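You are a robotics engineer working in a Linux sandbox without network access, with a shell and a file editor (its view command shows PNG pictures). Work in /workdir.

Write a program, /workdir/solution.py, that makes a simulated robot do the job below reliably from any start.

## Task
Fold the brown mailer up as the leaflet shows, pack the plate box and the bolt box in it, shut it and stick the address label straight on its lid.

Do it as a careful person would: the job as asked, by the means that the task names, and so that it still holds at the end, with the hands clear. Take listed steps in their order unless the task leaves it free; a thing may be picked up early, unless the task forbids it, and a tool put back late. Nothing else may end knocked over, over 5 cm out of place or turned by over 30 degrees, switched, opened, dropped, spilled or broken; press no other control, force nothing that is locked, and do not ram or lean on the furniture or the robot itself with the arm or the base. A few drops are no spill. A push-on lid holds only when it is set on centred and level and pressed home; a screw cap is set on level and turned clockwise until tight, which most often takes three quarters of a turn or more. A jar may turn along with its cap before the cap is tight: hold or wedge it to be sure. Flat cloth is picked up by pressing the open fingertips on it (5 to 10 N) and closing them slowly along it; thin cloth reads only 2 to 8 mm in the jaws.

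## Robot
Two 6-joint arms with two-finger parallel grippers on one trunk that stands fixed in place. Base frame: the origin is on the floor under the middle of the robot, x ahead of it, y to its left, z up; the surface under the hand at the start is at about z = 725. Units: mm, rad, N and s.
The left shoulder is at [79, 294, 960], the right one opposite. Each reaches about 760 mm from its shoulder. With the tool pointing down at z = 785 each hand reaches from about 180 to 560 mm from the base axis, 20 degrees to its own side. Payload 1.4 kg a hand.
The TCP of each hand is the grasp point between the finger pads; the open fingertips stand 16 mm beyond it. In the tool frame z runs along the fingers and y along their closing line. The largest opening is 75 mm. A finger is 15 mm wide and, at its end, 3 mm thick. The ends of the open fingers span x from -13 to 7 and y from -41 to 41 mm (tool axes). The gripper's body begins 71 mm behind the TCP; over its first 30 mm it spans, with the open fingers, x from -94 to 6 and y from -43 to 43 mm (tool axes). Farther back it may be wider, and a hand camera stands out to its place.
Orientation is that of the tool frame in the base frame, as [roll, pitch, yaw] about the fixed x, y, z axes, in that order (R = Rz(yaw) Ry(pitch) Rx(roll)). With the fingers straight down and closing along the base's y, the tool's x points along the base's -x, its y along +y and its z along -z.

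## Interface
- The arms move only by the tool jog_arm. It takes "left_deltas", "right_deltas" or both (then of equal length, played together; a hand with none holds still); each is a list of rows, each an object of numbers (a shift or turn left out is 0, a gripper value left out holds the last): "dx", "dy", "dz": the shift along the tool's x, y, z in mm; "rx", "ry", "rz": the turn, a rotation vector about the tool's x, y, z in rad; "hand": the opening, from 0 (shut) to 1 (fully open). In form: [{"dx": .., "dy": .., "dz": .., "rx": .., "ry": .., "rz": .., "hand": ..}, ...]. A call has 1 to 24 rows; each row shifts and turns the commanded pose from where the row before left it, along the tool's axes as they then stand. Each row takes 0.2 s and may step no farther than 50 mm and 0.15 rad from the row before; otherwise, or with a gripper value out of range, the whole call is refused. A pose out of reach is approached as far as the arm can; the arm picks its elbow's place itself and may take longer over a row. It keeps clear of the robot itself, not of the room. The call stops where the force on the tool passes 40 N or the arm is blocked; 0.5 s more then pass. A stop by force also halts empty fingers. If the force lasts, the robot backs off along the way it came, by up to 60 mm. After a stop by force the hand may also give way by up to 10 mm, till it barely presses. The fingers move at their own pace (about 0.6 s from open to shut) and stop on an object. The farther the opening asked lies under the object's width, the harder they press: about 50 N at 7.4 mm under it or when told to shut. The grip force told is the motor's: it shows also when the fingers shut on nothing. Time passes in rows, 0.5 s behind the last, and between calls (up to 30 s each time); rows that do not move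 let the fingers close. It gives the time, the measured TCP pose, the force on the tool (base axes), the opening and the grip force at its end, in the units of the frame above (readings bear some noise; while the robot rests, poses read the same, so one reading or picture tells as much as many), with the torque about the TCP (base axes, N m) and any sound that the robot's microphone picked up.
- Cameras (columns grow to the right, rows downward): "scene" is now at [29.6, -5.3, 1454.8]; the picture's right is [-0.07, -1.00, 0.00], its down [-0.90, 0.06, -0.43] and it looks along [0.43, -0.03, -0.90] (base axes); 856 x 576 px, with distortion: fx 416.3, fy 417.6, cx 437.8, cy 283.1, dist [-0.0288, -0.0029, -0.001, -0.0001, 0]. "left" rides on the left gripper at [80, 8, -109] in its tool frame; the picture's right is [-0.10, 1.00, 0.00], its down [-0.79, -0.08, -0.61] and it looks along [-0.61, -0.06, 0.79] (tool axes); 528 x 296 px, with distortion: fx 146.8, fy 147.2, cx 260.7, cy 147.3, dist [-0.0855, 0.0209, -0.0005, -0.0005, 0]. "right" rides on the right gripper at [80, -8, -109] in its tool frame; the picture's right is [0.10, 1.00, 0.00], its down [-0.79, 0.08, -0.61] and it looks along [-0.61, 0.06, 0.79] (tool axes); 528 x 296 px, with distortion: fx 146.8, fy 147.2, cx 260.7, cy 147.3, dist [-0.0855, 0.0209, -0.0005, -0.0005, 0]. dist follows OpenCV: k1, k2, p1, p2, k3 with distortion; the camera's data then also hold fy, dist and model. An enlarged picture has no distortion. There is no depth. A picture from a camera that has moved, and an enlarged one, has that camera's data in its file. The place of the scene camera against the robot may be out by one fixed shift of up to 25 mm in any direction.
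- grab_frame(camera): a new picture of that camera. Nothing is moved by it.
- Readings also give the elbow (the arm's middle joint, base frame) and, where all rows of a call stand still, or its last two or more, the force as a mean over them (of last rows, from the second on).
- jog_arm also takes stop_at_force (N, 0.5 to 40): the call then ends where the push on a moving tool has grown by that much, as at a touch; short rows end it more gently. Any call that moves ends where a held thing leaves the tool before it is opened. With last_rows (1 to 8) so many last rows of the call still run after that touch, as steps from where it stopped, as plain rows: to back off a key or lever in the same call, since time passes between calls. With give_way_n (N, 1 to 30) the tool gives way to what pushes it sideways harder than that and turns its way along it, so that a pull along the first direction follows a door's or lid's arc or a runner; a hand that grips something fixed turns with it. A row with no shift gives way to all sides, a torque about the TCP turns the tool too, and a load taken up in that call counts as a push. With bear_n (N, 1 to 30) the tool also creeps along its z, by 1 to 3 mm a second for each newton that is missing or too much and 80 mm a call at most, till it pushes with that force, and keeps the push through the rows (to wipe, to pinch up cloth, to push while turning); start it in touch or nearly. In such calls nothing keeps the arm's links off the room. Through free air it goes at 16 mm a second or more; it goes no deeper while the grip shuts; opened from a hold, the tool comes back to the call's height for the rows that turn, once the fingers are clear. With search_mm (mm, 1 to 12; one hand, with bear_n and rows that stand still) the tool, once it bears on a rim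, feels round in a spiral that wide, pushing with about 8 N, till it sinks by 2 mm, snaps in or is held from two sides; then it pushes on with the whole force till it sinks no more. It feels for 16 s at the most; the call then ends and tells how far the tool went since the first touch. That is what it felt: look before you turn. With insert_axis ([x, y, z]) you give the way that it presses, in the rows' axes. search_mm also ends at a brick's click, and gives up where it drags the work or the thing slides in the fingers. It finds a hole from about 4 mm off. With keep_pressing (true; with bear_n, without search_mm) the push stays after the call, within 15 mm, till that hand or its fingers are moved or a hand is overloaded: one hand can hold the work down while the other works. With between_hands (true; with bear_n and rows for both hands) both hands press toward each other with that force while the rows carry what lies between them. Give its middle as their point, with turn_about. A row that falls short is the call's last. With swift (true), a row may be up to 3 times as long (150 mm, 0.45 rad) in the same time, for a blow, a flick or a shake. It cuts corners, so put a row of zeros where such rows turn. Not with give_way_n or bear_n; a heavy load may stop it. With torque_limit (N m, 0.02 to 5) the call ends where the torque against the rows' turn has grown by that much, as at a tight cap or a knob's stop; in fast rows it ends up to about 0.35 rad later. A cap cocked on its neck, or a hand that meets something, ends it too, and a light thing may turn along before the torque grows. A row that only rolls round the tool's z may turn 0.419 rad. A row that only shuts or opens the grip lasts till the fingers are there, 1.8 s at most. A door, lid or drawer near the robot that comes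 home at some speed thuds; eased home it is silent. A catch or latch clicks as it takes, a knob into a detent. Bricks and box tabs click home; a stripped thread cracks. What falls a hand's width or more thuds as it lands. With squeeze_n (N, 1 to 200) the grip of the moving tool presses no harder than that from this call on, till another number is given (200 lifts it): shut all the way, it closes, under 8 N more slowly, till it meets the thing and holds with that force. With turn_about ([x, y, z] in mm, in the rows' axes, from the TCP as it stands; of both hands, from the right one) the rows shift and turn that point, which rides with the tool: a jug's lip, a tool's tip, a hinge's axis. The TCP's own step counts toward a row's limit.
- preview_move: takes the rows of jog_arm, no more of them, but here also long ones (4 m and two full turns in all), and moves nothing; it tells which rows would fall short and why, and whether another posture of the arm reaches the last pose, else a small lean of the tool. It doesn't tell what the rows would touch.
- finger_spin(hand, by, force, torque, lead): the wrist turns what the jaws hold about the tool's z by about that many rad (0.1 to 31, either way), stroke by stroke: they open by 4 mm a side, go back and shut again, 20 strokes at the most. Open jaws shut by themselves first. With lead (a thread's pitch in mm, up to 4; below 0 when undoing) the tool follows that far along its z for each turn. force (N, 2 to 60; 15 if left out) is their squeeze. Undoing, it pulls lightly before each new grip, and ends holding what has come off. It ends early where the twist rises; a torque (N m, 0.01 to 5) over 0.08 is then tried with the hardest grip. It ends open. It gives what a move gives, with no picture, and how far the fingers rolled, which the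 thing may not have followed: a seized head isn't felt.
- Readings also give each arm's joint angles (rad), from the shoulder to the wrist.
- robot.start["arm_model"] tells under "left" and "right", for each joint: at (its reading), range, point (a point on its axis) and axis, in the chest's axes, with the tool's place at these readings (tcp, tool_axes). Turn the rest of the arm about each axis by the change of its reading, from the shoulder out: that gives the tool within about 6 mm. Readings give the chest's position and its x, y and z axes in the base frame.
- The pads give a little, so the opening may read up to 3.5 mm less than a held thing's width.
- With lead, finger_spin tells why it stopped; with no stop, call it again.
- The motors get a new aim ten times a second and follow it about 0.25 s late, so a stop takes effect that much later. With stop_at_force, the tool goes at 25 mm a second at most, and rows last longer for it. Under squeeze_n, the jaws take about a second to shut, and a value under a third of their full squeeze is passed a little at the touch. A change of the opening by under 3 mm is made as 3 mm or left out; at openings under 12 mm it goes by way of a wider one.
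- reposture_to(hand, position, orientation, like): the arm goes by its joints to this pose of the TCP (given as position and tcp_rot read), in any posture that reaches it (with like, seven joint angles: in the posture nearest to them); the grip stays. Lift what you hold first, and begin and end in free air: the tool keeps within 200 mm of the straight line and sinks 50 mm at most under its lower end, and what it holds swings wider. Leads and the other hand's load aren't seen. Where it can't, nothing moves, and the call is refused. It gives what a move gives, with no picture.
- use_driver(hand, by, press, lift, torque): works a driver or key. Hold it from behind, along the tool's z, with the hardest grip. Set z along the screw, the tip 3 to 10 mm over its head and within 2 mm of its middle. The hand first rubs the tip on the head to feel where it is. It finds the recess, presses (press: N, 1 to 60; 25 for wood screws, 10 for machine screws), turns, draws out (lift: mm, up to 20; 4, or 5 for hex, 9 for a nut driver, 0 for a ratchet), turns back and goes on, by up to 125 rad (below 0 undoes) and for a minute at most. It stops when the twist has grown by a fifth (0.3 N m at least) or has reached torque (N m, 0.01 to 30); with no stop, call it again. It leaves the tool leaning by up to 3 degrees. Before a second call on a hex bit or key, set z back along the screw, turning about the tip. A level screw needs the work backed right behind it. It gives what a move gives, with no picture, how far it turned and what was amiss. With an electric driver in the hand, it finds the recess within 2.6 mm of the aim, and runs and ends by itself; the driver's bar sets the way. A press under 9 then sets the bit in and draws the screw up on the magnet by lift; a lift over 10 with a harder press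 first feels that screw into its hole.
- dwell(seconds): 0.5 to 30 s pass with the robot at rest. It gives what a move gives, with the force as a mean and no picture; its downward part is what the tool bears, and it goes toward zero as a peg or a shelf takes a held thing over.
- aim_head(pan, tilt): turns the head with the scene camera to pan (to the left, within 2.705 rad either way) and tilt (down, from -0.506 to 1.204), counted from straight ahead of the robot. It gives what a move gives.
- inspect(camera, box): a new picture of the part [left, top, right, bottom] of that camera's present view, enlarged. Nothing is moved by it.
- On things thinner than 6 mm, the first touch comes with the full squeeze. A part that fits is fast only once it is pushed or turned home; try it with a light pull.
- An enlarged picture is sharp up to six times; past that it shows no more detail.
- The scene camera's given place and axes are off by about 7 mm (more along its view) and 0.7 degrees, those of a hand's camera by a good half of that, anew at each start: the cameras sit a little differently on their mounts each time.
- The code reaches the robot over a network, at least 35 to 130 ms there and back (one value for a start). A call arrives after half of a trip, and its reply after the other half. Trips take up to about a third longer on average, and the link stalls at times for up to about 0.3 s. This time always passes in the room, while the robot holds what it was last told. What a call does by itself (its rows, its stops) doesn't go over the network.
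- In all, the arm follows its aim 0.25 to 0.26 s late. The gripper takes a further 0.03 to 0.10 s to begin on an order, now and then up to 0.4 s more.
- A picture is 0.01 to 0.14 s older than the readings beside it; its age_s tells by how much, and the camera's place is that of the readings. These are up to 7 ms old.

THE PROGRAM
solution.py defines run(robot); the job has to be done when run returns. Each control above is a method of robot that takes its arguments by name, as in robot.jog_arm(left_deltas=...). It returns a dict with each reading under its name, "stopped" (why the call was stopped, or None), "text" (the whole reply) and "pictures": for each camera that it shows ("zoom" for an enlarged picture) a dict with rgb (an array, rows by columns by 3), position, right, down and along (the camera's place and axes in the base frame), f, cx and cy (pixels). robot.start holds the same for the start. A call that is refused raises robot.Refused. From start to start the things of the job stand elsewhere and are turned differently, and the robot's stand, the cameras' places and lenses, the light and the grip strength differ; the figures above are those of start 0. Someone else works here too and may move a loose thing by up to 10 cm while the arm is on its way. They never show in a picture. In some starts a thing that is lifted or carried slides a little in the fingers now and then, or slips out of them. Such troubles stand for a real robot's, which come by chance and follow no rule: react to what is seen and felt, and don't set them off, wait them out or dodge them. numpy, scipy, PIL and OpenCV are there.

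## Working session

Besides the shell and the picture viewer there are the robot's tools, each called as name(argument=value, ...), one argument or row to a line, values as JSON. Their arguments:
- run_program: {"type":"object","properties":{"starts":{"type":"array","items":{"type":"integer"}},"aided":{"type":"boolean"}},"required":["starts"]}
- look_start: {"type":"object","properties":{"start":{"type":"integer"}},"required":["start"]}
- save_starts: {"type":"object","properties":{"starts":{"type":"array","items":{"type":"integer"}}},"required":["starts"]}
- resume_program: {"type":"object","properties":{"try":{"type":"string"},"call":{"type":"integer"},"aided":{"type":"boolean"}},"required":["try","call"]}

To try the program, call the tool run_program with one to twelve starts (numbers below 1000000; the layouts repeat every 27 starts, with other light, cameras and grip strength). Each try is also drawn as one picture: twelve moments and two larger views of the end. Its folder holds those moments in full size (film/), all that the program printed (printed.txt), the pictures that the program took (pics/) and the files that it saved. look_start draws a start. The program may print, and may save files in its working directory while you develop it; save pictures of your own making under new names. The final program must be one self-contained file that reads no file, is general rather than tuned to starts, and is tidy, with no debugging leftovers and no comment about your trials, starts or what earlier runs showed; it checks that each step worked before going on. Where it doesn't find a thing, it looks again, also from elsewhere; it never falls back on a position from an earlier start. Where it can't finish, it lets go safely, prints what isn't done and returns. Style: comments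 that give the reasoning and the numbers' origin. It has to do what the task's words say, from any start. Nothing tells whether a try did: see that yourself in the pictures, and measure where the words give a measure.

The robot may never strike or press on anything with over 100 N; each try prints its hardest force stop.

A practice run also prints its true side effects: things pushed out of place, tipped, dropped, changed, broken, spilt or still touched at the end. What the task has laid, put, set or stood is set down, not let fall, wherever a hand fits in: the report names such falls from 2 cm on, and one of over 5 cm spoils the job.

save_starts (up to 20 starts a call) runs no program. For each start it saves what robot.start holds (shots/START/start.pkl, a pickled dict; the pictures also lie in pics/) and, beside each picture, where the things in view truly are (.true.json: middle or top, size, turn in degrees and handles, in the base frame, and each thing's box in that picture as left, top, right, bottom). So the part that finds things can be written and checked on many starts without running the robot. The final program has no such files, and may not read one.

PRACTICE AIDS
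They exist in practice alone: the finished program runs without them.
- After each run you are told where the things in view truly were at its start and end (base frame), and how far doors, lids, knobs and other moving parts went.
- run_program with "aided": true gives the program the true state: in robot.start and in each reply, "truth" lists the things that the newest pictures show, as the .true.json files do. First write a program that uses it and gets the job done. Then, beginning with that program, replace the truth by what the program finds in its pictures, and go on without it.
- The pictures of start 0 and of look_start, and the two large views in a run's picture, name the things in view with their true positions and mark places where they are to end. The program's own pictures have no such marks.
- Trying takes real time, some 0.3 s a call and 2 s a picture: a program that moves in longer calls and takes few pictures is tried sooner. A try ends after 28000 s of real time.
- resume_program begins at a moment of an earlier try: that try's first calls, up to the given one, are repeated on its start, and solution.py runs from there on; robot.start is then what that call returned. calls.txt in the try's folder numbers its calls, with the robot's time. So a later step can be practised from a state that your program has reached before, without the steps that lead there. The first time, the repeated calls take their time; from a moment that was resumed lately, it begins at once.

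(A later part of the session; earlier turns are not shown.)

```bash
cd /workdir && cat src/n_place.py
```

```text
    # ------------------------------------------------------------ holding the card down

    def holder(self, hand, panel, cost, work=(), shapes=()):
        """The best way for `hand` to stand with both fingertips on the rectangle `panel` (mailer frame), and
        its score. It keeps clear of the other hand's aims `work` and of the card as it is and in all `shapes`.
        `cost` rates a spot in mm."""
        rig, (x0, x1, y0, y1), z = self.rig, panel, CARD
        options = []
        for stance, tilt, azimuth in itertools.product((62,), (0, 12, 24, 36), range(0, 360, 30)):
            for camera in (azimuth, azimuth + 180) if tilt else (azimuth,):
                R = pointing(azimuth, tilt, camera)
                dx, dy = np.abs(R[:2, 1]) * stance / 2 + 8
                if x1 - x0 > 2 * dx and y1 - y0 > 2 * dy:
                    options += [Aim((x, y, z), R, stance) for x in np.arange(x0 + dx, x1 - dx, 15)
                                for y in np.linspace(y0 + dy, y1 - dy, 5)]
        price = np.array([0.1 * cost(*a.point[:2]) + 0.35 * np.degrees(np.arccos(-a.R[2, 2])) for a in options])
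        tcp, R = stack(options)
        margin = np.minimum(rig.margin(hand, self.mailer(tcp), self.mailer.R @ R), (self.mailer(tcp)[:, 0] - self.edge - 25) / 100)
        other, work = rig.arms[OTHER[hand]], [a.placed(self.mailer) for a in work] + [rig.aims[OTHER[hand]]]
        poses = [pose for a in work for pose in ((a.tcp, a.R), other.true(*other.command(a)))]
        balls = arm_balls(other, *map(np.array, zip(*poses)), max(a.opening or 0 for a in work))
        worker = cKDTree(balls[0].reshape(-1, 3)), np.tile(balls[1], len(poses))
        cards = np.vstack([card_points({**self.angles, **shape}) for shape in ({}, *shapes)])
        tree = cKDTree(np.vstack([self.mailer(cards[cards[:, 2] > z + 7]), *self.things.values()]))
        best = -1e9, None, 0, 0
        for i in sorted(np.flatnonzero(margin > 0.15), key=lambda i: price[i]):
            if 30 - price[i] < best[0]:
                break
            aim = options[i].placed(self.mailer)
            centres, radii = rig.balls(hand, aim, aim.opening)
            pressed = rig.arms[hand].command(aim.moved(0, force=-26 * UP))
            if rig.margin(hand, *pressed) < 0.08:
                continue
            distance, nearest = worker[0].query([centres, arm_balls(rig.arms[hand], *pressed, aim.opening)[0]], 12)
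            between = ((distance - worker[1][nearest]).min((0, 2)) - radii).min() - 3
            free = (tree.query([centres, centres + 25 * UP])[0] - radii).min() - 5
            score = min(between, 40) / 2 + 5 * min(between - 10, 0) + min(free, 20) / 2 + 5 * min(free - 7, 0) - price[i]
            if score > best[0]:
                best = score, options[i], free, between
        if best[1]:
            self.note(f"holder {hand} free {best[2]:.0f} apart {best[3]:.0f} at {best[1].point} z {best[1].R[:, 2] * 10} x {best[1].R[:, 0] * 10}")
        return best[:2]

    def hold(self, hand, *wishes, force=26):
        """Holds the card down; the wishes are those of `holder`."""
        stand = self.holder(hand, *wishes)[1]
        if stand is None:
            raise Blocked("no place to hold the card down")
        self.stand(hand, stand, force)

    def stand(self, hand, aim, force):
        self.approach(hand, aim.moved(25 * UP))
        self.rig.press(hand, aim.placed(self.mailer), force)
        self.holding = hand

    def let_go(self, hand, rise=30):
        aim, self.holding = self.rig.aims[hand], None if self.holding == hand else self.holding
        self.rig.go({hand: [aim.moved(0), aim.moved(rise * UP)]}, step=15)

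    # ------------------------------------------------------------ placing the mailer

    def space(self, frames):
        """How far (mm) the card would be from other things and from the robot's trunk, and its base from
        the table's edge, at each frame."""
        outline = frames(card_points(self.angles)[::5, None])
        distance = np.minimum(self.obstacles(card=False).query(outline, distance_upper_bound=60)[0], outline[..., 0] - 110).min(0)
        corners = frames(np.array(list(itertools.product(BASE[:2], BASE[2:], [0])))[:, None])
        return np.minimum(np.minimum(distance, 60), corners[..., 0].min(0) - self.edge + 15)

    def rate(self, frames, work):
        """The room (mm; 100 for a radian from the arms' limits) that `work` would have with the mailer at each frame."""
        rig, card, room = self.rig, cKDTree(card_points(self.angles)), self.space(frames) + 5
        # To brush a box that is yet to be packed does no harm, so the boxes count as 6 mm lower.
        things = cKDTree(np.vstack([cloud - 6 * UP * ("box" in name) for name, cloud in self.things.items()]))
        for hand in HANDS:
            arm = rig.arms[hand]
            if hand not in work and not self.locked:
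                # It will have to hold the base down, which it can to 620 mm from its first joint.
                room = np.minimum(room, (620 - np.linalg.norm((frames(50 * SIDE[hand], 0, 0) - arm.foot)[:, :2], axis=1)) / 2)
            for step in work.get(hand, ()):
                live = np.flatnonzero(room > -15)
                aim = step.placed(frames[live])
                centres, radii = arm_balls(arm, aim.tcp, aim.R, step.opening)
                rooms = [room[live], 100 * rig.margin(hand, aim.tcp, aim.R), 100 * rig.margin(hand, *arm.command(aim)) + 4,
                         (things.query(centres, distance_upper_bound=80)[0] - radii).min(1),
                         (card.query(frames[live].local(np.swapaxes(centres[:, -LINKS:], 0, 1)), distance_upper_bound=80)[0].T - radii[-LINKS:]).min(1) + 10]
                if step.tcp[2] < 25 and step.force[2] < -5:
                    rooms.append(aim.tcp[:, 0] - self.edge - 25)
                room[live] = np.min(rooms, 0)
        return room

    def worth(self, frames, work):
        """The room for `work`, where more than 20 mm add little and less than 10 count threefold."""
        return np.interp(self.rate(frames, work), (-100, 10, 20, 35), (-320, 10, 20, 26))

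    def best_place(self, work):
        """The best frame for `work` that is not needlessly far away: its score, its worth and the frame."""
        def rated(*axes):
            x, y, yaw = np.reshape(np.meshgrid(*axes, indexing="ij"), (3, -1))
            places = Frame(np.c_[x, y, 0 * x + self.table], yaw)
            way = 0.03 * np.linalg.norm(places.origin - self.mailer.origin, axis=1) + 0.08 * np.abs(wrap(yaw - self.mailer.yaw))
            return places, self.worth(places, together(work, self.handle())), way
        grid = range(340, 520, 15), range(-180, 350, 20), range(-130, -45, 8)
        places, worth, way = rated(*grid)
        # Places beyond a narrow pass between other things are second best, those cut off a last resort.
        space, detour = self.space(places), 0
        for width, price in ((8, 12), (2, 45)):
            regions = ndimage.label((space > width).reshape([*map(len, grid)]), np.ones((3, 3, 3)))[0].ravel()
            detour = detour + price * (regions != regions[np.where(space > width, way, np.inf).argmin()])
        best = (worth - way - detour).argmax()
        steps = np.linspace(-1, 1, 7)
        places, worth, way = rated(places.origin[best, 0] + 15 * steps, places.origin[best, 1] + 20 * steps, places.yaw[best] + 8 * steps)
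        return (worth - way).max() - detour[best], worth[(worth - way).argmax()], places[(worth - way).argmax()]

    def arrange(self, *works):
        """Moves the mailer, if need be, to where one of the `works` has room, and gives that work's number."""
        goal = None
        self.sight([name for name in SIZES if name in self.things])
        for count in range(12):
            here = np.array([self.worth(self.mailer[None], work)[0] for work in works])
            if here.max() < 14 and goal is None:
                _, best, goal = max(map(self.best_place, works[:6]), key=lambda option: option[0])
            if goal is None or here.max() > min(best - 4, 14) - count:
                break
            self.note(f"arrange from {self.mailer.origin[:2]} {self.mailer.yaw:.0f} worth {here} to {goal.origin[:2]} {goal.yaw:.0f} worth {best:.0f}")
            try:
                (self.drag if self.handle() else self.slide)(self.route(goal))
            except Blocked as reason:
                self.note(f"BLOCKED arrange: {reason}")
                self.recover()
            self.review(place=(10, 4))
        self.note(f"arranged {self.mailer.origin[:2]} {self.mailer.yaw:.0f} worth {here}")
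        if here.max() < -15:
            raise Blocked("there is no room")
        return int(here.argmax())

    def handle(self):
        """The pinch on a wall by which the box can be dragged, as work; none if it has to be slid."""
        if self.holding and self.rig.aims[self.holding].opening < 10:
            return {self.holding: [self.rig.aims[self.holding].placed(self.mailer.inverse())]}
        grips = [(hand, front_grip(hand)) for hand in ("right", "left") if len(self.locked) == 2] + [(hand, side_grip(hand)) for hand in sorted(self.locked)]
        for hand, grip in grips * int(self.bent("lid") < 45):
            if self.room(hand, [grip, grip.moved(55 * UP)], LID) > 3:
                return {hand: [grip]}
        return {}

    def hold_wall(self, hand, grip=None):
        """Lets the hand pinch a wall of the box and press it down."""
        if self.holding == hand and self.rig.aims[hand].opening < 10:
            return
        if self.holding:
            self.release()
            self.look()
        grip = grip or (front_grip if len(self.locked) == 2 else side_grip)(hand)
        self.approach(hand, grip.moved(55 * UP))
        self.play(hand, [grip], step=12)
        self.play(hand, [grip.moved(0, 0)] * 4, squeeze_n=30)
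        if self.rig.opening(hand) < 1 and not self.dry:
            raise Blocked("the wall is not between the fingers")
        # A force at the root of the fingers bends the wrist less than one at their tips.
        self.rig.go({hand: self.rig.here(hand, vec(6, 0, -25)).moved(0, 0, -14 * UP)}, step=8, squeeze_n=200)
        self.holding = hand

    def bent(self, *creases):
        return sum(self.angles.get(name, 0.0) for name in creases)

    def route(self, goal):
        """Frames that lead the mailer to `goal` past the other things. It may turn either way round."""
        start, best = self.mailer, (np.inf,)
        shifts = np.array(list(itertools.product(range(-120, 121, 15), range(-120, 121, 15), [0])), float)
        links = (np.linalg.norm(shifts[:, None] - shifts, axis=-1) / 10) ** 2
        spin = wrap(goal.yaw - start.yaw)
        for angle in [spin] + [spin - 360 * np.sign(spin)] * int(abs(spin) > 90):
            parts = np.linspace(0, 1, int(max(abs(angle) / 10, np.linalg.norm(goal.origin - start.origin) / 25)) + 3)
            stations = [Frame(start.origin + (goal.origin - start.origin) * t + shifts, np.full(len(shifts), start.yaw + angle * t)) for t in parts]
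            costs = [np.maximum(20 - self.space(f), 0) ** 2 + np.maximum(10 - self.rate(f, self.handle()), 0) ** 2 / 3 + 4 for f in stations]
            costs[0] = costs[-1] = np.where(shifts.any(1), np.inf, 0)
            chain, cost = cheapest_chain(costs, links)
            best = min(best, (cost, [f[i] for f, i in zip(stations, chain)]), key=lambda b: b[0])
        self.note(f"route cost {best[0]:.0f} space {min(self.space(f[None])[0] for f in best[1]):.0f}")
        return best[1]

    def footholds(self, hand, stroke):
        """The best ways for a shut fingertip to stand on level card while the mailer goes through the frames
        `stroke`. For each its room (mm), its spot in the mailer's frame, and its aims as one array."""
        rig, poses, spots = self.rig, panel_poses(self.angles), []
        for name, (R, t) in poses.items():
            low, high = SAMPLES[name].min(0) + 22, SAMPLES[name].max(0) - 22
            if abs(R[2, 2]) > cos(4) and (low < high)[:2].all() and "wing" not in name:
                spots += [R @ vec(x, y, 0) + t + CARD / 2 * UP for x in (low[0], high[0]) for y in (low[1], high[1])]
        cards, things, options = card_points(self.angles), self.obstacles(card=False), []
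        ways = [(0, 0), (90, 0), (0, 15), (0, 30)] + [(SIDE[hand] * a, t) for a in (45, 90) for t in (15, 30)]
        # Hands on spots close together have to lean apart.
        for spot, choice in itertools.product(spots, (ways, ways[-1:])):
            raised, best = cKDTree(np.vstack([cards[cards[:, 2] > spot[2] + 7], 999 * UP])), (-np.inf,)
            for (azimuth, tilt), camera in itertools.product(choice, (0, 180)):
                R = pointing(azimuth, tilt, azimuth + camera)
                aim = Aim(stroke(spot), np.tile(R, (len(stroke.yaw), 1, 1)), 0)
                room = min(100 * rig.margin(hand, aim.tcp, aim.R).min(), aim.point[:, 0].min() - self.edge - 15, 25)
                if room - tilt / 6 > max(best[0], 0):
                    pulling = rig.arms[hand].command(aim.moved(0, force=7 * unit(np.gradient(aim.point, axis=0)) - 13 * UP))
                    centres, radii = rig.balls(hand, aim, 0)
                    free = np.minimum(things.query(centres)[0], raised.query(stroke.local(np.swapaxes(centres, 0, 1)))[0].T)
                    room = min(room, (free - radii).min(), 100 * rig.margin(hand, *pulling).min())
                    best = max(best, (room - tilt / 6, spot, aim), key=lambda b: b[0])
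            options += [best] * int(best[0] > 2)
        return options

    def slide(self, frames):
        """Draws the mailer along the first few of `frames` by a fingertip of each hand. One hand alone cannot
        steer it, since the card rubs on the table as far out as its panels reach; it can only bring it nearer."""
        rig = self.rig
        self.release()
        self.park()
        worth = lambda left, right: min(left[0], right[0], 15) + min(np.linalg.norm(left[1] - right[1]), 280) / 8
        between = lambda left, right: gap(rig.balls("left", left[2], 0), rig.balls("right", right[2], 0)).min()
        for count in (7, 5, 3, 2, 4):
            stroke = Frame([f.origin for f in frames[:count]], [f.yaw for f in frames[:count]])
            options = {hand: self.footholds(hand, stroke) for hand in HANDS}
            pairs = sorted(itertools.product(*options.values()), key=lambda p: -worth(*p))
            stands = next((dict(zip(HANDS, p)) for p in pairs[:400] if worth(*p) > 24 and between(*p) > 45), None)
            if stands:
                break
        else:
            singles = [{hand: option} for hand in HANDS for option in options[hand]]
            if not singles:
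                raise Blocked("the mailer is out of reach")
            middle = card_points(self.angles).mean(0)
            stands = min(singles, key=lambda single: sum(np.linalg.norm(spot - middle) for _, spot, _ in single.values()))
        self.note(f"slide {len(stroke.yaw)} of {len(frames)}", *[f"{h} {p[0]:.0f} {p[1][:2]} {p[2].R[0, :, 2] * 10}" for h, p in stands.items()])
        ways = {hand: [Aim(point, aim.R[0], 0) for point in aim.point] for hand, (_, _, aim) in stands.items()}
        for hand, way in ways.items():
            self.approach(hand, way[0].moved(25 * UP).placed(self.mailer.inverse()))
        try:
            self.draw(ways, 13)
        finally:
            self.mailer = min(frames[:count], key=lambda f: sum(np.linalg.norm(f(spot) - rig.tip(hand)) for hand, (_, spot, _) in stands.items()))
        self.park()

    def draw(self, ways, force=11):
        """Stands each hand of {hand: aims} on its first aim, and draws what lies under it along the others."""
        rig, bias, plans = self.rig, {hand: np.zeros(3) for hand in ways}, {}
        heading = lambda way: way / (np.linalg.norm(way) + 2)
        for hand, way in ways.items():
            rig.press(hand, way[0], force)
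            # The joints' play takes up about 8 mm before a fingertip moves.
            plan = [(two.moved(8 * heading(two.point - one.point)), heading(two.point - one.point)) for one, two in zip(way, way[1:])]
            plans[hand] = plan + plan[-1:] * 7

        # The friction on the table, about 0.35, bends the soft arms back by 6 mm a newton. It is fed forward,
        # and what they still lag adds to the pull, up to what the fingertips' own friction can give.
        def pulling(hand, aim):
            pull = 0.35 * force * heading(lag(hand, aim)) + bias[hand]
            return aim.moved(0, force=pull * min(0.62 * force / (np.linalg.norm(pull) + 1e-9), 1) - force * UP)
        lag = lambda hand, aim: (aim.point - rig.tip(hand, aim.at)) * (1 - UP)
        for stage in zip(*plans.values()):
            rig.go({hand: pulling(hand, aim) for hand, (aim, _) in zip(ways, stage)}, step=12)
            for hand, (aim, _) in zip(ways, stage):
                bias[hand] = 0.9 * bias[hand] + 0.15 * lag(hand, aim) * (not self.dry)
            if all(lag(hand, plan[-1][0]) @ plan[-1][1] < 2.5 and step is plan[-1] for step, (hand, plan) in zip(stage, plans.items())):
                break
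        self.note("slid", *[f"miss {lag(h, plans[h][-1][0])} bias {bias[h]}" for h in ways])
        # Bent arms would shoot the load on as they lift.
        rest = {hand: rig.here(hand, way[0].at).moved(0, 0) for hand, way in ways.items()}
        rig.go({hand: [aim.moved(0, force=-force * UP), aim, aim.moved(30 * UP)] for hand, aim in rest.items()}, step=15)

    def drag(self, frames):
        """Moves the box along `frames` by the wall that a hand holds."""
        self.park()
        rig, ((hand, (grip,)),) = self.rig, self.handle().items()
        self.hold_wall(hand, grip)
        held = rig.aims[hand]
        grip = rig.here(hand, held.at).moved(0, held.opening, -3 * UP).placed(self.mailer.inverse())
        rig.go({hand: [grip.placed(frame) for frame in frames]}, step=15, swing=0.06)
        rig.go({hand: rig.aims[hand].moved(0, force=held.force)}, step=8)
        self.mailer = frames[-1]

    # ------------------------------------------------------------ folding

    def play(self, hand, aims, **options):
        """Plays aims given in the mailer's frame. A hand that holds the card down leans against their push."""
        paths = {hand: [a.placed(self.mailer) for a in aims]}
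        if self.holding == OTHER[hand]:
            stand = self.rig.aims[self.holding]
            paths[self.holding] = [stand.moved(0, force=stand.force * UP - 0.7 * a.force * (1 - UP))
                                   for a in paths[hand]]
        self.rig.go(paths, **options)
```

```bash
cd /workdir && cat src/g_moves.py
```

```text
# ---------------------------------------------------------------- the folds, as aims in the mailer's frame
#
# A crease keeps about 0.58 of the angle that it is held at for some seconds, so all flaps are overfolded.
# The long creases yield at about 0.33 N m, the wings' at 0.15 and the ears' at 0.05; the forces follow
# from that. Each class has `work`, the aims by hand that decide where the mailer may lie for it.

AWAY = vec(0, 1, 0)


def mirrored(hand, x, y, z, azimuth, tilt, camera, opening=0, force=0):
    """An aim that is given for the left hand, or its mirror image for the right one."""
    if hand == "right":
        x, azimuth, camera = -x, 180 - azimuth, 180 - camera
    return Aim((x, y, z), pointing(azimuth, tilt, camera), opening, -force * UP)


class Pry:
    """Raises a flat flap: one fingertip stands just inside its crease, the other squeezes its cut edge, and
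    the hand rolls about the first. The slight roll at the start sets the outer fingertip on the table."""

    def __init__(self, hand, hinge, length, side, lean, stiff=False):
        self.hand, self.hinge, self.length, self.wide = hand, hinge, length, min(length + 18, OPEN)
        # The arm's pull on the edge (N), and by how much the jaws are told to stay wider than the flap.
        self.pull, self.spare = (9, -2.6) if stiff else (5, 0.5)
        self.R = hinge.astride(90 - 2.3, side, lean)
        self.stand = Aim(hinge.at(0, -max(9, 66 - length), -CARD / 2), self.R, self.wide, at=self.inner(self.wide))
        self.work = {hand: [Aim(self.stand.point, hinge.astride(88 + roll, side, lean), self.wide, -20 * UP, self.stand.at)
                            for roll in (0, 15, 30, 44, 50)]}

    def inner(self, opening):
        return fingertip(self.R, -self.hinge.flat, opening)


class FrontFold:
    """One finger goes under the pried front wall and pushes it over; the other stays ahead of the wall."""

    def __init__(self, hand, first=0, over=142):
        self.hand, side, hinge = hand, vec(-SIDE[hand], 0, 0), crease("front", {}, x=SIDE[hand] * 70)

        def finger(point, attack, force=None):
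            R = hinge.astride(attack, side, 38)
            return Aim(point, R, 40, force, fingertip(R, hinge.flat, 40))
        # At about 140 degrees the ears meet the side flaps.
        self.arc = [finger(hinge.at(a, np.interp(a, (20, 60), (52, 45)), np.interp(a, (20, 60), (12, 2.5))), np.interp(a, (50, 130), (60, 90)),
                           np.interp(a, (25, 50), (2, 6)) * hinge.normal(a)) for a in np.linspace(max(first, 32), over, 16)]
        self.entry = [finger(hinge.at(0, r, -z), 60) for r, z in ((76, 50), (76, 36), (72, 8), (52, 8))]
        if first > 32:
            self.entry = [self.arc[0].moved(out * hinge.along(first) - 10 * hinge.normal(first)) for out in (55, 0)]
        self.out = [finger(hinge.at(a, r, 6), 75) for a, r in ((120, 45), (100, 45), (78, 45), (80, 100))]
        self.work = {hand: self.entry + self.arc[1::2], OTHER[hand]: [mirrored(OTHER[hand], -35, 25, CARD, 120, 12, -90, 62, 22)]}
        self.shapes = [{"front": a} for a in (90, 120, over)]


class BackFold:
    """A pried wing, lightly pinched, is the handle by which lid and back wall are swung over."""

    def __init__(self, hand, angles, over=142):
        self.hand, self.over, self.flat = hand, over, angles["back"] < 15
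        self.pries = [Pry(hand, crease(f"{hand} wing", {}, y=y), 54.5, AWAY, lean) for y, lean in ((202, 42), (188, 46), (202, 30))]
        self.entry = [self.grip(0, 0, 50, 76, 30), self.grip(0, 0, 50, 68, 4), self.grip(0, 0, 50, 24, 4)]
        self.pinch = [self.grip(0, 0, opening, 24, 5 + (opening == 0)) for opening in (40, 30, 20, 10, 7, 0)]
        start = 3 if self.flat else min(angles["back"], 62)
        self.first, self.second = self.arc(start, start + 17, 84), self.arc(46, 84, over)
        if not self.flat:
            # After a fold that fell short the wing stands free in the air.
            spot = crease(f"{hand} wing", angles, y=192).at(angles[f"{hand} wing"], 24)
            self.pinch = [Aim(spot, self.first[0].R, opening) for opening in (50, 20, 0)]
            self.entry = [self.pinch[0].moved(-back * self.first[0].R[:, 2]) for back in (65, 0)]
        # The other hand must be able to stand on the base, and then on its side flap.
        self.work = {hand: self.entry + self.first[::3] + self.second[::-3],
                     OTHER[hand]: [mirrored(OTHER[hand], *stand, 62, 26) for stand in ((0, -25, CARD, 90, 12, -90), (-148, -19, CARD, 0, 24, 0))]}

    def grip(self, angle, force=0.0, opening=0, radius=22, under=None):
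        # The wing bends and turns in the pinch on the way, which keeps the wrist within its range.
        lean, bend = np.interp(angle, (0, 20, 85, 125), (26, 20, -25, -42)), np.interp(angle, (0, 70, 142), (27, 24, -12))
        wall, wing = crease("back", {}), crease(f"{self.hand} wing", {"back": angle}, y=192)
        R = wing.astride(bend, wall.along(angle), lean)
        point = wing.at(bend, radius, 2) if under is None else wing.at(0, radius, -under)
        return Aim(point, R, opening, force * wall.normal(angle), fingertip(R, -wing.normal(bend), opening))

    def arc(self, start, loaded, end):
        return [self.grip(a, np.interp(a, (start, loaded), (0.3, 2.6))) for a in np.linspace(start, end, int((end - start) / 8) + 1)]


class SideRoll:
    """One finger lifts the pried side and bends its inner wall over; then the other finger backs the outer
    wall, and the hand shuts on both. Last, the palm presses the tabs into their slots."""

    def __init__(self, hand, first=0, bent=0):
        """`first` and `bent` are the angles that outer and inner wall have kept from an earlier go."""
        self.hand, self.root = hand, crease(f"{hand} outer", {}, y=29)
        self.entry = [self.finger(self.root.at(0, r, -z), 48, 0) for r, z in ((150, 40), (141, 6), (120, 6))]
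        # The inner crease gives by some 25 degrees under the push. The finger moves down the inner wall as
        # soon as it can, lest that wall slip away under it.
        bent = max(bent, 15)
        self.lift = [self.pushing(up, bent + np.interp(up, (0, 25), (9, 25)), 50, np.interp(up, (15, 45), (1.8, 2.2)),
                                  OPEN if first > 15 else np.interp(up, (35, 75), (0, OPEN)), np.interp(up, (15, 45), (50, 32)), np.interp(up, (0, 35), (12, 1)))
                     for up in np.linspace(max(first, 4), 84, 12)]
        self.bend = [self.pushing(87, over, attack, 150 / radius, OPEN, radius, lean=lean)
                     for over, attack, radius, lean in ((46, 52, 37, 33), (58, 57, 43, 38), (70, 62, 48, 43), (82, 66, 50, 48)) if over > min(bent + 20, 80)]
        self.close = [self.closing(over) for over in (88, 100, 110, 120, 130, 142, 155, 168) if over > min(bent, 115)]
        if bent > 60 and first > 15:
            # A push on so bent an inner wall would bend it on, not raise the outer one.
            self.bend = self.bend * int(bent < 80)
            R = self.root.astride(62, AWAY, 48)
            self.lift = [Aim(self.root.at(up, 48, 2), R, OPEN, 3.5 * self.root.normal(up), fingertip(R, self.root.flat)) for up in np.linspace(min(first, 80), 88, 8)]
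        if first > 15:
            self.entry = [self.lift[0].moved(15 * self.root.flat - back * self.lift[0].R[:, 2]) for back in (50, 0)]
        shut = Aim(self.root.at(90, 17, -3.2), self.close[-1].R, 0, at=self.close[-1].at * (1, 0, 1))
        self.palm = shut.tcp + shut.R @ PALM
        rolled = [Aim(self.palm, self.attitude(roll), 20, -24 * UP, PALM) for roll in (0, 22)]
        self.work = {hand: self.entry + (self.lift + self.bend + self.close)[::2] + rolled}
        self.stand = {OTHER[hand]: [mirrored(OTHER[hand], -59, -25, CARD, 90, 12, -90, 62, 22)]}
        # The back ear lies under the lid's wing, which leaves the hand about one way to fold it.
        self.ear = {hand: [mirrored(hand, -149, 68, 25, 0, 52, -84), mirrored(hand, -64, 48, 25, 49, 52, -35)]}

    def attitude(self, roll):
        return self.root.astride(90 + roll, AWAY, 48)

    def shape(self, up, over):
        """The side's creases with its outer wall at `up` and its inner wall bent by `over` against that."""
        top = np.interp(over, (0, 40, 125, 180), (0, 10, 10, 60))
        return {f"{self.hand} outer": up, f"{self.hand} top": top, f"{self.hand} inner": over - top}

    def finger(self, point, attack, opening, force=None, lean=30):
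        R = self.root.astride(attack, AWAY, lean)
        return Aim(point, R, opening, force, fingertip(R, self.root.normal(attack), opening))

    def on_wall(self, up, over, radius, behind=1.0):
        return outside(self.shape(up, over), f"{self.hand} inner", SIDE[self.hand] * (177.4 + radius), 29, behind)

    def pushing(self, up, over, attack, force, opening, radius=50, behind=1.0, lean=30):
        point, normal = self.on_wall(up, over, radius, behind)
        return self.finger(point, attack, opening, force * normal, lean)

    def closing(self, over):
        """The outer fingertip on the outer wall, with the inner one where it bends the inner wall to `over`."""
        attack, point = np.interp(over, (90, 135, 160), (66, 84, 90)), self.on_wall(88, over, np.interp(over, (85, 140), (51, 43)))[0]
        opening = ((self.root.at(88, 42, CARD / 2) - point) @ self.root.flat) / sin(attack) - 1
        inner = self.finger(point, attack, opening, lean=48)
        at = fingertip(inner.R, self.root.flat, opening)
        return Aim(inner.tcp + inner.R @ at, inner.R, opening, np.interp(over, (110, 170), (-4, 0)) * UP, at)


def front_grip(hand):
    """A pinch on the front wall. It leans far outwards, clear of lid and wings."""
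    hinge = crease("front", {}, x=45 * SIDE[hand])
    return Aim(hinge.at(90, 36), hinge.astride(90, vec(-SIDE[hand], 0, 0), 42), 24)


def side_grip(hand):
    """A pinch on a locked side wall, whose middle lies 3 mm inside its crease."""
    hinge = crease(f"{hand} outer", {}, y=29)
    return Aim(hinge.at(90, 28, -3.2), hinge.astride(90, AWAY, 48), 32)


class WingFold:
    """The wing is pinched and turned about its crease; a push would fold the lid as well."""

    def __init__(self, hand, angles, over=146):
        self.hand, self.over, self.first = hand, over, angles[f"{hand} wing"]
        self.hinge = crease(f"{hand} wing", angles, y=209)
        # Its own weight does not keep the box from turning along. So the other hand lays the slanted edges
        # of its fingers across the side wall, where it is out of the way.
        self.rest = Aim((-105 * SIDE[hand], -24, 66), mirrored(OTHER[hand], 0, 0, 0, 0, 51, 0).R, 24, at=vec(-19, 0, 1))
        self.work = {hand: [self.grip(self.first, 40, 55), self.grip(88, 36, 55)] + [self.grip(a) for a in np.linspace(self.first, over, 6)],
                     OTHER[hand]: [self.rest.moved(0, force=-9 * UP)]}

    def grip(self, angle, opening=0, back=0):
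        R = self.hinge.astride(angle, -UP, 49) @ yawed(180)
        return Aim(self.hinge.at(angle, 35) - back * R[:, 2], R, opening)


class TuckFold:
    """The tuck's crease is as stiff as the lid's, so a push would fold the lid instead. The left hand
    pinches the tuck and turns it, while it leans on the lid the other way; then it sets the lid upright."""

    def __init__(self, angles, over=122, back=-45):
        self.angles, lid, first = angles, angles["lid"], angles["tuck"]
        self.entry = [self.grip(lid, first, 0, 50, 78), self.grip(lid, first, 0, 50)]
        self.arc = [self.grip(np.interp(a, (first, over), (lid, back)), a, np.interp(a, (first, first + 40), (0, 5))) for a in np.linspace(first, over, 14)]
        self.forward = [self.grip(a, over + back - a, force) for a, force in zip(np.linspace(back, 6, 6), (4, 2, 0, -1, -2, -2))]
        self.out = [self.grip(-2, 70)] + [self.grip(-2, 70, 0, 50)] * 3 + [self.grip(-2, 70, 0, 50, 78)]
        self.work = {"left": self.entry + self.arc[1::3] + self.forward[1::2] + self.out[-1:]}

    def grip(self, lid, tuck, force=0.0, opening=0, radius=24):
        hinge = crease("tuck", {**self.angles, "lid": lid}, x=-10)
        aim = Aim(hinge.at(tuck, radius), hinge.astride(tuck, vec(1, 0, 0), 40), opening)
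        # Equal and opposite moments at both creases are one force through the lid's middle.
        middle = hinge.at(0, -59)
        return Aim(middle, aim.R, opening, -force * hinge.raised, (middle - aim.tcp) @ aim.R)


class LidFold:
    """One fingertip of the left hand bends the tuck under and the other comes behind the lid. So held, the lid
    is carried down till the tuck is behind the front wall. Then the hand rolls onto the finger on the lid,
    which lets the tuck out, and presses. Only the tuck's spring against the front wall keeps the lid shut,
    so the tuck is bent little farther than the 102 degrees that it takes to pass that wall."""

    BENT, ROLL, RADIUS, SIDEWAYS = 118, 30, 36, vec(1, 0, 0)

    def __init__(self, angles):
        self.angles, lid, first = angles, angles["lid"], min(angles["tuck"], 100)
        self.entry = self.bending(lid, first, 20, 0, 30)
        self.bend = [self.bending(np.interp(a, (first, self.BENT), (lid, 8)), a, np.interp(a, (100, self.BENT), (20, 0)), np.interp(a, (first, first + 25), (1, 5)))
                     for a in np.linspace(first, self.BENT, 9)]
        self.carry = [self.carrying(a) for a in np.linspace(10, 72, 15)]
        self.roll = [self.pressing(72, aslant, opening) for aslant, opening in ((33, 42), (39, 46), (48, 52), (60, 58), (72, 62))]
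        self.press = [self.pressing(a, a, 62) for a in (76, 81, 86, 90)]
        self.work = {"left": [self.entry] + self.bend[::4] + self.carry[::4] + self.roll[::2] + self.press[-1:]}

    def fold(self, lid):
        return crease("tuck", {**self.angles, "lid": lid}, x=5)

    def bending(self, lid, tuck, gap, force, behind=CARD / 2):
        hinge, aslant = self.fold(lid), np.interp(tuck, (70, self.BENT - 10), (5, self.ROLL))
        point, R = hinge.at(tuck, self.RADIUS, behind), hinge.astride(-aslant, self.SIDEWAYS, 45)
        opening = min(((point - hinge.point) @ hinge.raised + CARD / 2 + gap) / cos(aslant) - 2, OPEN)
        return Aim(point, R, opening, force * unit(hinge.at(0, -118) - point), fingertip(R, hinge.raised, opening))

    def carrying(self, lid):
        # Bearing down shuts the lid, which takes 3.6 N there, and keeps the box from sliding.
        down = np.interp(lid, (20, 60), (6.5, 4.2))
        return self.bending(lid, self.BENT, 0, 0).moved(0, force=-down * UP - max(3.6 - down * sin(lid), 0) / cos(lid) * AWAY)

    def pressing(self, lid, aslant, opening, force=5.5):
        hinge = self.fold(lid)
        R = hinge.astride(-aslant, self.SIDEWAYS, 45)
        return Aim(hinge.at(0, -self.RADIUS, CARD / 2), R, opening, -force * UP, fingertip(R, -hinge.normal(-aslant), opening))


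def box_grip(name, lean, end, along):
    """A grip across the box, in its own axes, with the fingertips 5 mm above its underside."""
    R = yawed(end) @ axes(vec(sin(lean), 0, -cos(lean)), vec(1, 0, 0))
    return Aim((along, 0, 5 - SIZES[name][2] / 2), R, SIZES[name][1] + 22, at=fingertip(R, UP) * (1, 0, 1))


def lowering(name):
    """The box's places on its way into the mailer. The fingers are too thick to stand between a box and a
    wall, so the first box goes to the back wall tilted."""
    x, tilt, ys = {"plate box": (-12, 22, (0, 8, 16, 31, 31)), "bolt box": (15, 0, (-14, -22, -23, -18, -18))}[name]
    floor = CARD + SIZES[name][1] / 2 * sin(tilt) + SIZES[name][2] / 2 * cos(tilt)
    return [Block((x, y, floor + up), turn(vec(np.radians(tilt), 0, 0)), SIZES[name]) for y, up in zip(ys, (80, 40, 20, 3, -1.5))]
```

```bash
cd /workdir && cat devlayer.py whole.py; cat V S
```

```text
# ================= development layer =================
import os, sys, json, pickle, time
sys.path.insert(0, '/workdir')
import dev
from dev import log
np.set_printoptions(precision=0, suppress=True, linewidth=200)
Job.dry = 'DRY' in os.environ
TRUTH = {}
SHORT = {'front wall': 'front', 'back wall': 'back', 'outer wall': 'outer', 'wall top': 'top', 'inner wall': 'inner', 'lid wing': 'wing', 'tuck flap': 'tuck'}
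def pname(n):
    n = n.replace('brown mailer ', '')
    for a, b in SHORT.items(): n = n.replace(a, b)
    return n
def sname(n): return pname(n).replace('left ', 'L').replace('right ', 'R').replace('front ear', 'fe').replace('back ear', 'be')
class Counted:
    def __init__(s, robot): s._r = robot; s.n = 0; s.start = robot.start; s.Refused = robot.Refused; s.take(robot.start)
    def take(s, r):
        for t in r.get('truth') or []: TRUTH[t['name']] = t
        if r.get('truth'): LAST[0] = r['truth']
        if 'zoom' in (r.get('pictures') or {}): PICS[0] = r['pictures']['zoom']
    def __getattr__(s, k):
        f = getattr(s._r, k)
        def g(*a, **kw):
            r = f(*a, **kw); s.n += 1; s.take(r); return r
        return g
VERB = [0]; SEEN = {}
def vlog(*a):
    with open('verbose.txt', 'a') as f: print(re.sub(r' +', ' ', ' '.join(map(str, a)).replace('. ', ' ').replace('.]', ']').replace('[ ', '[')), file=f)
def log(*a): dev.log(*a); vlog(*a)
def moved():
    out = [f"{sname(n)}={t['now']:.0f}" for n, t in sorted(TRUTH.items()) if 'now' in t and abs(t['now'] - SEEN.get(n, 0)) > 1.5 and not SEEN.update({n: t['now']})]
    t = TRUTH.get('brown mailer')
    if t:
        v = np.r_[t['centre'], 2 * t['yaw']]
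        if np.abs(v - SEEN.get('m', 0)).max() > 2.5: SEEN['m'] = v; out.append(f"M{np.array(t['centre'])}{t['yaw']:.0f}")
    return '| ' + ' '.join(out) if out else ''
_jog = Rig.call
def jog(s, control, **kw):
    _jog(s, control, **kw); r = s.reading
    if control != 'jog_arm' and 'click' not in r['text']: return
    extra = [l for l in r['text'].split('\n') if l and not l.startswith(('left_', 'right_', 'chest', 'time', 'head', 'left joints', 'right joints'))]
    extra = [e for e in extra if not e.startswith('stops so far')]
    if extra: log(f"{r['time_s']:.0f}s", *[e[:200] for e in extra])
    if r.get('stopped') and 'held thing' not in r['stopped']:
        vlog('   STOP', *[f"{h[0]} F{s.force(h)} T{np.array(r[h + '_wrist_torque']) * 10} q{np.degrees(r[h + '_joint angles'])} m{s.margin(h, *s.pose(h)):.2f}" for h in HANDS], str({k: v for k, v in kw.items() if 'deltas' not in k}))
Rig.call = jog
_go = Rig.go
def go(s, paths, **kw):
    ln = sys._getframe(1); ln = ln.f_back if ln.f_code.co_name in ('play', 'touch', 'press') else ln
    where = f"{ln.f_code.co_name}:{ln.f_lineno}"
    if Job.dry:
        for h, path in paths.items():
            path = path if isinstance(path, list) else [path]
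            m = s.margin(h, *stack(path)).min()
            cm = [s.arms[h].command(a) for a in path]
            mc = s.margin(h, np.array([c[0] for c in cm]), np.array([c[1] for c in cm])).min()
            g = min(gap(arm_balls(s.arms[h], *c, a.opening or 0), arm_balls(s.arms[OTHER[h]], *s.commanded[OTHER[h]], s.opening(OTHER[h]))) for a, c in zip(path, cm)) if h == list(paths)[0] else 99
            if min(m, mc) < 0.08 or g < 15: log('WARN', where, h, f'margin {m:.2f} cmd {mc:.2f} gap {g:.0f}')
    if Job.dry and JOB.mailer is not None and ln.f_code.co_name != 'travel':
        for h, path in paths.items():
            if h == JOB.holding: continue
            path = path if isinstance(path, list) else [path]
            for a in path:
                c, r = s.balls(h, a, a.opening if a.opening is not None else s.opening(h)); far = np.linalg.norm(c - a.point, axis=1) > 50
                for n, cloud in JOB.things.items():
                    d = (cKDTree(cloud).query(c)[0] - r).min()
                    if d < 10: log('NEAR', where, h, n, f'{d:.0f}', JOB.mailer.local(a.point))
                for n in PANELS:
                    d = (cKDTree(JOB.mailer(card_points(JOB.angles, [n]))).query(c[far])[0] - r[far]).min()
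                    if d < 6: log('NEAR', where, h, n, f'{d:.0f}', JOB.mailer.local(a.point))
    _go(s, paths, **kw)
    if not Job.dry and JOB.mailer is not None:
        vlog(f"{s.reading['time_s']:.0f}s {where}", *[f"{h[0]} e{JOB.mailer.R.T @ (s.tip(h, s.aims[h].at) - s.aims[h].point)} F{JOB.mailer.R.T @ s.force(h)} w{s.opening(h):.0f}/{s.reading[h + '_gripper_force']:.0f}" + (f" lag{s.commanded[h][0] - s.read(h)[0]}{np.degrees(rotvec(s.commanded[h][1] @ s.read(h)[1].T))} q{np.degrees(s.reading[h + '_joint angles'])}" if VERB[0] > 1 else '') for h in HANDS if h in paths or h == JOB.holding], moved())
Rig.go = go
def note(s, *t): log('  ', *t)
Job.note = note
STRIP = []; DEC = [0]; ONLY = ['']
def addstrip(rgb, tag):
    im = cv2.resize(np.ascontiguousarray(rgb[:, :, ::-1]), (480, 323), interpolation=cv2.INTER_AREA)
    im = (255 * (im / 255.) ** 0.7).astype('uint8'); cv2.putText(im, f'{len(STRIP)} {tag}', (5, 22), 0, 0.7, (0, 255, 255), 2); STRIP.append(im)
    k = (len(STRIP) - 1) // 12 * 12; L = STRIP[k:]; L = L + [im * 0] * (-len(L) % 4)
    cv2.imwrite(f'strip{k // 12}.jpg', np.vstack([np.hstack(L[i:i + 4]) for i in range(0, len(L), 4)]))
def snap(s, tag='', at=(0, 0, 50), half=120, cam='scene', box=None):
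    if s.dry: return
    if cam == 'scene':
        if not hasattr(s, '_scene'): s._scene = s.robot.grab_frame(camera='scene')['pictures']['scene']
        u, v = dev.project(s._scene, s.mailer(*at))[0]; hv = half * 576 / 856
        u = np.clip(u, half, 856 - half); v = np.clip(v, hv, 575 - hv); box = [u - half, v - hv, u + half, v + hv]
    r = s.robot.inspect(camera=cam, box=[int(b) for b in box]) if box is not None else s.robot.grab_frame(camera=cam)
    addstrip(r['pictures']['zoom' if box is not None else cam]['rgb'], tag); tr = r.get('truth') or []
    log(f"SNAP {len(STRIP) - 1} {s.rig.reading['time_s']:.0f}s {tag}:", *sorted(f"{sname(t['name'])}={t['now']:.{DEC[0]}f}" for t in tr if 'now' in t and abs(t['now']) > 1.5 and re.search(ONLY[0], t['name'])),
        *[f"| {t['centre']} yaw {t['yaw']:.0f} tilt {t['tilt']}" for t in tr if t['name'] == 'brown mailer'],
        *[f"| {t['name'][:5]} {Frame(TRUTH['brown mailer']['centre'], TRUTH['brown mailer']['yaw']).local(t['centre'])} {wrap(2 * (t['yaw'] - TRUTH['brown mailer']['yaw'])) / 2:.1f} t{t.get('tilt')}" for t in tr if t['name'] in WATCH])
WATCH = []
Job.snap = snap
def block(centre, yaw, size):
    g = np.meshgrid(*[np.linspace(-a / 2, a / 2, int(a / 12) + 2) for a in size])
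    return Frame(centre, yaw)(np.stack(g, -1).reshape(-1, 3))
def true_look(s, fresh=True):
    if s.dry and s.mailer is not None: return
    if fresh and not s.dry: s.robot.grab_frame(camera='scene')
    t = TRUTH['brown mailer']; s.mailer = Frame([*t['centre'][:2], 725.], t['yaw'])
    for k in ('plate box', 'bolt box'):
        if k in TRUTH: t = TRUTH[k]; s.things[k] = block(t['centre'], t['yaw'], t['size'])
    if 'address label' in TRUTH and 'feeder' not in s.things:
        t = TRUTH['address label']; f = Frame([*t['centre'][:2], 762], t['yaw'])
        s.things['feeder'] = np.vstack([block(f(0, 46, 0), f.yaw, (120, 118, 75)), block(f(0, 0, 38), f.yaw, (90, 75, 1))])
    for n, t in TRUTH.items():
        if 'now' in t: s.angles[pname(n)] = t['now']
def shift(job, hand, spot, goal, n=8):
    a = job.mailer
    job.slide(hand, spot, [Frame(a.origin + (goal.origin - a.origin) * t, a.yaw + wrap(goal.yaw - a.yaw) * t) for t in np.linspace(0, 1, n)[1:]])
def begin(robot, state=None):
    global JOB
    robot = Counted(robot); robot.start = dict(robot.start)
    if 'arm_model' not in robot.start: robot.start['arm_model'] = pickle.load(open('/workdir/shots/0/start.pkl', 'rb'))['arm_model']
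    if 'scene' not in robot.start.get('pictures', {}) or 'left' not in robot.start['pictures']: robot.start['pictures'] = pickle.load(open('/workdir/shots/0/start.pkl', 'rb'))['pictures']
    JOB = job = Job(robot); job.base_calls = 0; job.gauge = None
    if state:
        d = pickle.load(open(state, 'rb'))
        job.rig.commanded = d['cmd']; job.rig.aims = {h: Aim(*a) for h, a in d['aims'].items()}; job.mailer = Frame(*d['mailer']); job.angles = d['angles']; job.things = d['things']; job.blocks = {k: Block(*v) for k, v in d.get('blocks', {}).items()}; job.base_calls = d['n']; job.holding = d.get('holding'); job.edge = d.get('edge', 0); job.packed = d.get('packed', set()); job.tried = d.get("tried", []); job.locked = d.get('locked', {h for h in HANDS if job.bent(f'{h} outer', f'{h} top', f'{h} inner') > 250})
        for h, e in d.get('errors', {}).items(): job.rig.arms[h].errors = e
        job.scene_error = d.get('scene_error', job.scene_error); job.scene = d.get('scene', job.scene); job.rig.mounts = d.get('mounts', job.rig.mounts); job.gauge = d.get('gauge')
        for k, v in d['truth'].items(): TRUTH.setdefault(k, v)
        if Job.dry: robot._r.set(d['cmd'], d['open'])
    return job
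def mark(job, name, quiet=False):
    n = job.base_calls + job.robot.n
    pickle.dump(dict(cmd=job.rig.commanded, aims={h: (a.point, a.R, a.opening, a.force, a.at) for h, a in job.rig.aims.items()}, mailer=(job.mailer.origin, job.mailer.yaw),
                     angles=job.angles, things=job.things, blocks={k: (b.centre, b.R, b.size) for k, b in job.blocks.items()}, n=n, holding=job.holding, edge=job.edge, packed=job.packed, tried=job.tried, locked=job.locked, errors={h: job.rig.arms[h].errors for h in HANDS}, scene_error=job.scene_error, scene=job.scene, mounts=job.rig.mounts, gauge=job.gauge, truth=TRUTH, open={h: job.rig.opening(h) for h in HANDS}), open(f'{name}_{n}.pkl', 'wb'))
    open('marks.txt', 'a').write(f'{name} {n}\n')
def overlay(job, view, card, tag=''):
    im = np.ascontiguousarray(view.rgb.astype('uint8')); k = 960 / im.shape[1]; im = cv2.resize(im, None, fx=k, fy=k, interpolation=cv2.INTER_CUBIC)
    keep, points, pixels, normals, on = card.rim(view)
    for p, o in zip(pixels, on): cv2.circle(im, tuple(np.round(((p + .5) * k - .5) * 8).astype(int)), 12, (0, 0, 255) if o else (255, 0, 0), -1, cv2.LINE_AA, 3)
    addstrip(im, tag)
LOOKS = [0]
def shown(job, view, card, doubts):
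    T = {pname(t['name']): t['now'] for t in LAST[0] if 'now' in t}
    if SHOW[0] > 1 or (SHOW[0] and doubts): overlay(job, view, card, job.what)
    log('      true/seen', *[f"{sname(n)}={T[n]:.0f}/{card.angles[n]:.0f}{'!' if abs(T[n] - card.angles[n]) > 9 else ''}" for n in sorted(T) if abs(T[n] - job.told.get(n, 0)) > 2.5 or abs(T[n] - card.angles[n]) > 9],
        *[f"| err {card.frame.origin[:2] - t['centre'][:2]} {wrap(card.frame.yaw - t['yaw']):.1f}" for t in LAST[0] if t['name'] == 'brown mailer'])
    job.told = {**job.told, **T}; LOOKS[0] += 1
    pickle.dump(dict(png=cv2.imencode('.png', PICS[0]['rgb'])[1], pic={k: v for k, v in PICS[0].items() if k != 'rgb'}, balls=view.balls, error=job.scene_error, mailer=(job.mailer.origin, job.mailer.yaw),
                     prior=job.angles, doubts=doubts, truth=T, what=job.what, place=[(t['centre'], t['yaw']) for t in LAST[0] if t['name'] == 'brown mailer']), open(f'look{LOOKS[0]:02d}.pkl', 'wb'))
Job.told = {}; Job.what = ''; PICS = [None]
def begun(job, what, count):
    job.what = re.sub('^the | is not| does not', '', what)[:22]
    log(f"== {job.rig.reading['time_s']:.0f}s {job.what}{' RETRY' * bool(count)}")
    if not count and not job.dry: mark(job, re.sub(' ', '_', job.what), quiet=True)
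Job.begun = begun
SHOW = [1]; LAST = [[]]
Job.shown = shown
_look = Job.look
Job.look = lambda s, *a, **k: 1.0 if s.dry else _look(s, *a, **k)
def true_things(job):
    m, a = job.mailer, dict(job.angles); job.mailer = None; true_look(job, False)
    if m is not None: job.mailer, job.angles = m, a
def tr(job, tag, hand='left', cam=True):
    r = job.rig.reading
    tag = f"{tag} w{r[hand + '_gripper_width']:.0f} F{job.mailer.R.T @ job.rig.force(hand)}"
    if cam: job.snap(tag, cam=hand, box=[170, 90, 360, 218])
    else: job.snap(tag)

TRACE = [1]
Job.trace = lambda job, tag, hand: tr(job, tag, hand, TRACE[0] == 2) if TRACE[0] else None
if Job.dry:
    _pose = Rig.pose
    Rig.pose = lambda s, h: (s.aims[h].tcp, s.aims[h].R) if hasattr(s, 'aims') else _pose(s, h)
def home(job): job.park()
def guarded(f):
    def run(robot):
        if Job.dry: return f(robot)
        t0 = time.time()
        try: f(robot)
        except Exception as e:
            import traceback
            log('CRASH', repr(e)[:200], *[f'{t.name}:{t.lineno}' for t in traceback.extract_tb(e.__traceback__)][1:])
            try: JOB.snap('crash')
            except Exception: pass
        log(f'END real {time.time() - t0:.0f}s cpu {time.process_time():.0f}s sim {JOB.rig.reading["time_s"]:.0f}s calls {JOB.robot.n}')
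    return run

def seen_block(job, view, block):
    if not SHOW[0] or job.dry: return
    im = np.ascontiguousarray(view.rgb.astype('uint8')); k = 960 / im.shape[1]; im = cv2.resize(im, None, fx=k, fy=k, interpolation=cv2.INTER_CUBIC)
    for p in block.rim(view)[1]: cv2.circle(im, tuple(np.round(((p + .5) * k - .5) * 8).astype(int)), 12, (255, 0, 0), -1, cv2.LINE_AA, 3)
    addstrip(im, 'block')
Job.seen_block = seen_block
if Job.dry:
    fit_block = lambda view, name, block, *a: (block, 1.0, 1.0)
    def dry_sight(job, names, camera='scene'):
        for n in names:
            t = TRUTH['address label' if n == 'label' else n]
            if n not in job.blocks: job.remember(n, Block(t['centre'], yawed(t['yaw']), SIZES[n]))
            if n == 'label' and n not in job.things: job.remember(n, Block(job.mailer(LABEL_SPOT), job.mailer.R, SIZES[n]))
        return []
    Job.sight = dry_sight
    def dry_find(job):
        t = TRUTH['brown mailer']; job.mailer = Frame([*t['centre'][:2], 725.], t['yaw'])
    Job.find_mailer = dry_find
    Job.calibrate = lambda job: True
    _edge = locate_edge
    def locate_leaflet(view, z):
        e = _edge(view, z); f = TRUTH['address label']['centre']; y1 = np.clip(f[1] + 250, -150, 50)
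        P = np.array([(e + 440, y, z + h) for y in np.arange(y1 - 420, y1, 10) for h in (0, 40, 80)] + [(x, y1, z + h) for x in np.arange(e + 440, 900, 10) for h in (0, 40, 80)])
        return P[cKDTree(JOB.mailer(card_points({}))).query(P)[0] > 25]

def truepose(job, hand):
    view = job.view(hand); eye, R0 = view.eye.copy(), view.R.copy()
    card, found, cov = fit_card([view], Card(job.mailer, job.angles), {"camera": (8, 3)}, (25, 16, 12, 8, 5, 4, 3, 3))
    Q = view.R @ R0.T; p, R = job.rig.pose(hand)
    return view.eye + Q @ (p - eye), Q @ R, share(found), view, card
@guarded
def run(robot):
    job = begin(robot); TRACE[0] = 0; WATCH[:] = ['plate box', 'bolt box', 'address label']
    for step in (job.get_ready, job.fold_walls, lambda: job.fold_side('left'), lambda: job.fold_side('right'), job.pack_boxes, job.shut, job.label):
        job.persist(step)
    job.finish()
    job.snap('done')
#!/bin/bash
# ./V run 'start regex' lines : compact verbose log from a match on
cd /workdir; d=runs/$1; [ -d $d ] || d=$(ls -d runs/$1* | head -1)
grep -v travel $d/verbose.txt | sed -E 's/ r e\[[^]]*\] F(\[[^]]*\]) w62[^ ]*/ r\1/; s/ l e\[[^]]*\] F(\[[^]]*\]) w62[^ ]*/ l\1/; s/^([0-9]+)s ([a-z_]+):[0-9]+/\1 \2/; s/\(the readings are from after the stop\); the commanded pose is now the measured one//; s/; the commanded pose is now the measured one//' | awk -v p="$2" '$0~p{f=1} f' | grep -vE "${X:-^\$}" | cut -c1-${W:-150} | head -${3:-40}
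#!/usr/bin/env python3
# ./S 107 : short summary of all runs with that number
import sys,glob,re
for d in sorted(glob.glob(f'/workdir/runs/{sys.argv[1]}_*'),key=lambda d:int(d.split('start')[-1])):
    try: L=open(d+'/log.txt').read().split('\n')
    except Exception: print(d,'no log'); continue
    out=[]; step=''
    for l in L:
        l=re.sub(r' +',' ',l.replace('. ',' ').replace('.]',']')).strip()
        if l.startswith('=='):
            step=' '.join(l.split()[1:6])
            if 'RETRY' in l: out.append('R:'+l[3:-6])
        elif 'BLOCKED' in l: out.append(f'B@{step.split(" ")[0]}:'+l.split(': ',1)[-1][:60] if ': ' in l else l)
        elif l.startswith(('CRASH','END')): out.append(l[:150])
        elif l.startswith('SNAP') and ('done' in l or 'crash' in l): out.append(re.sub(r'[LR](be|fe|inner|outer|top)=(8[4-9]|9[0-6]) ','',l)[:260])
        elif re.search('thud|crack|fell',l): out.append(l[:80])
    print(d.split('/')[-1],'|',' ; '.join(out))
```

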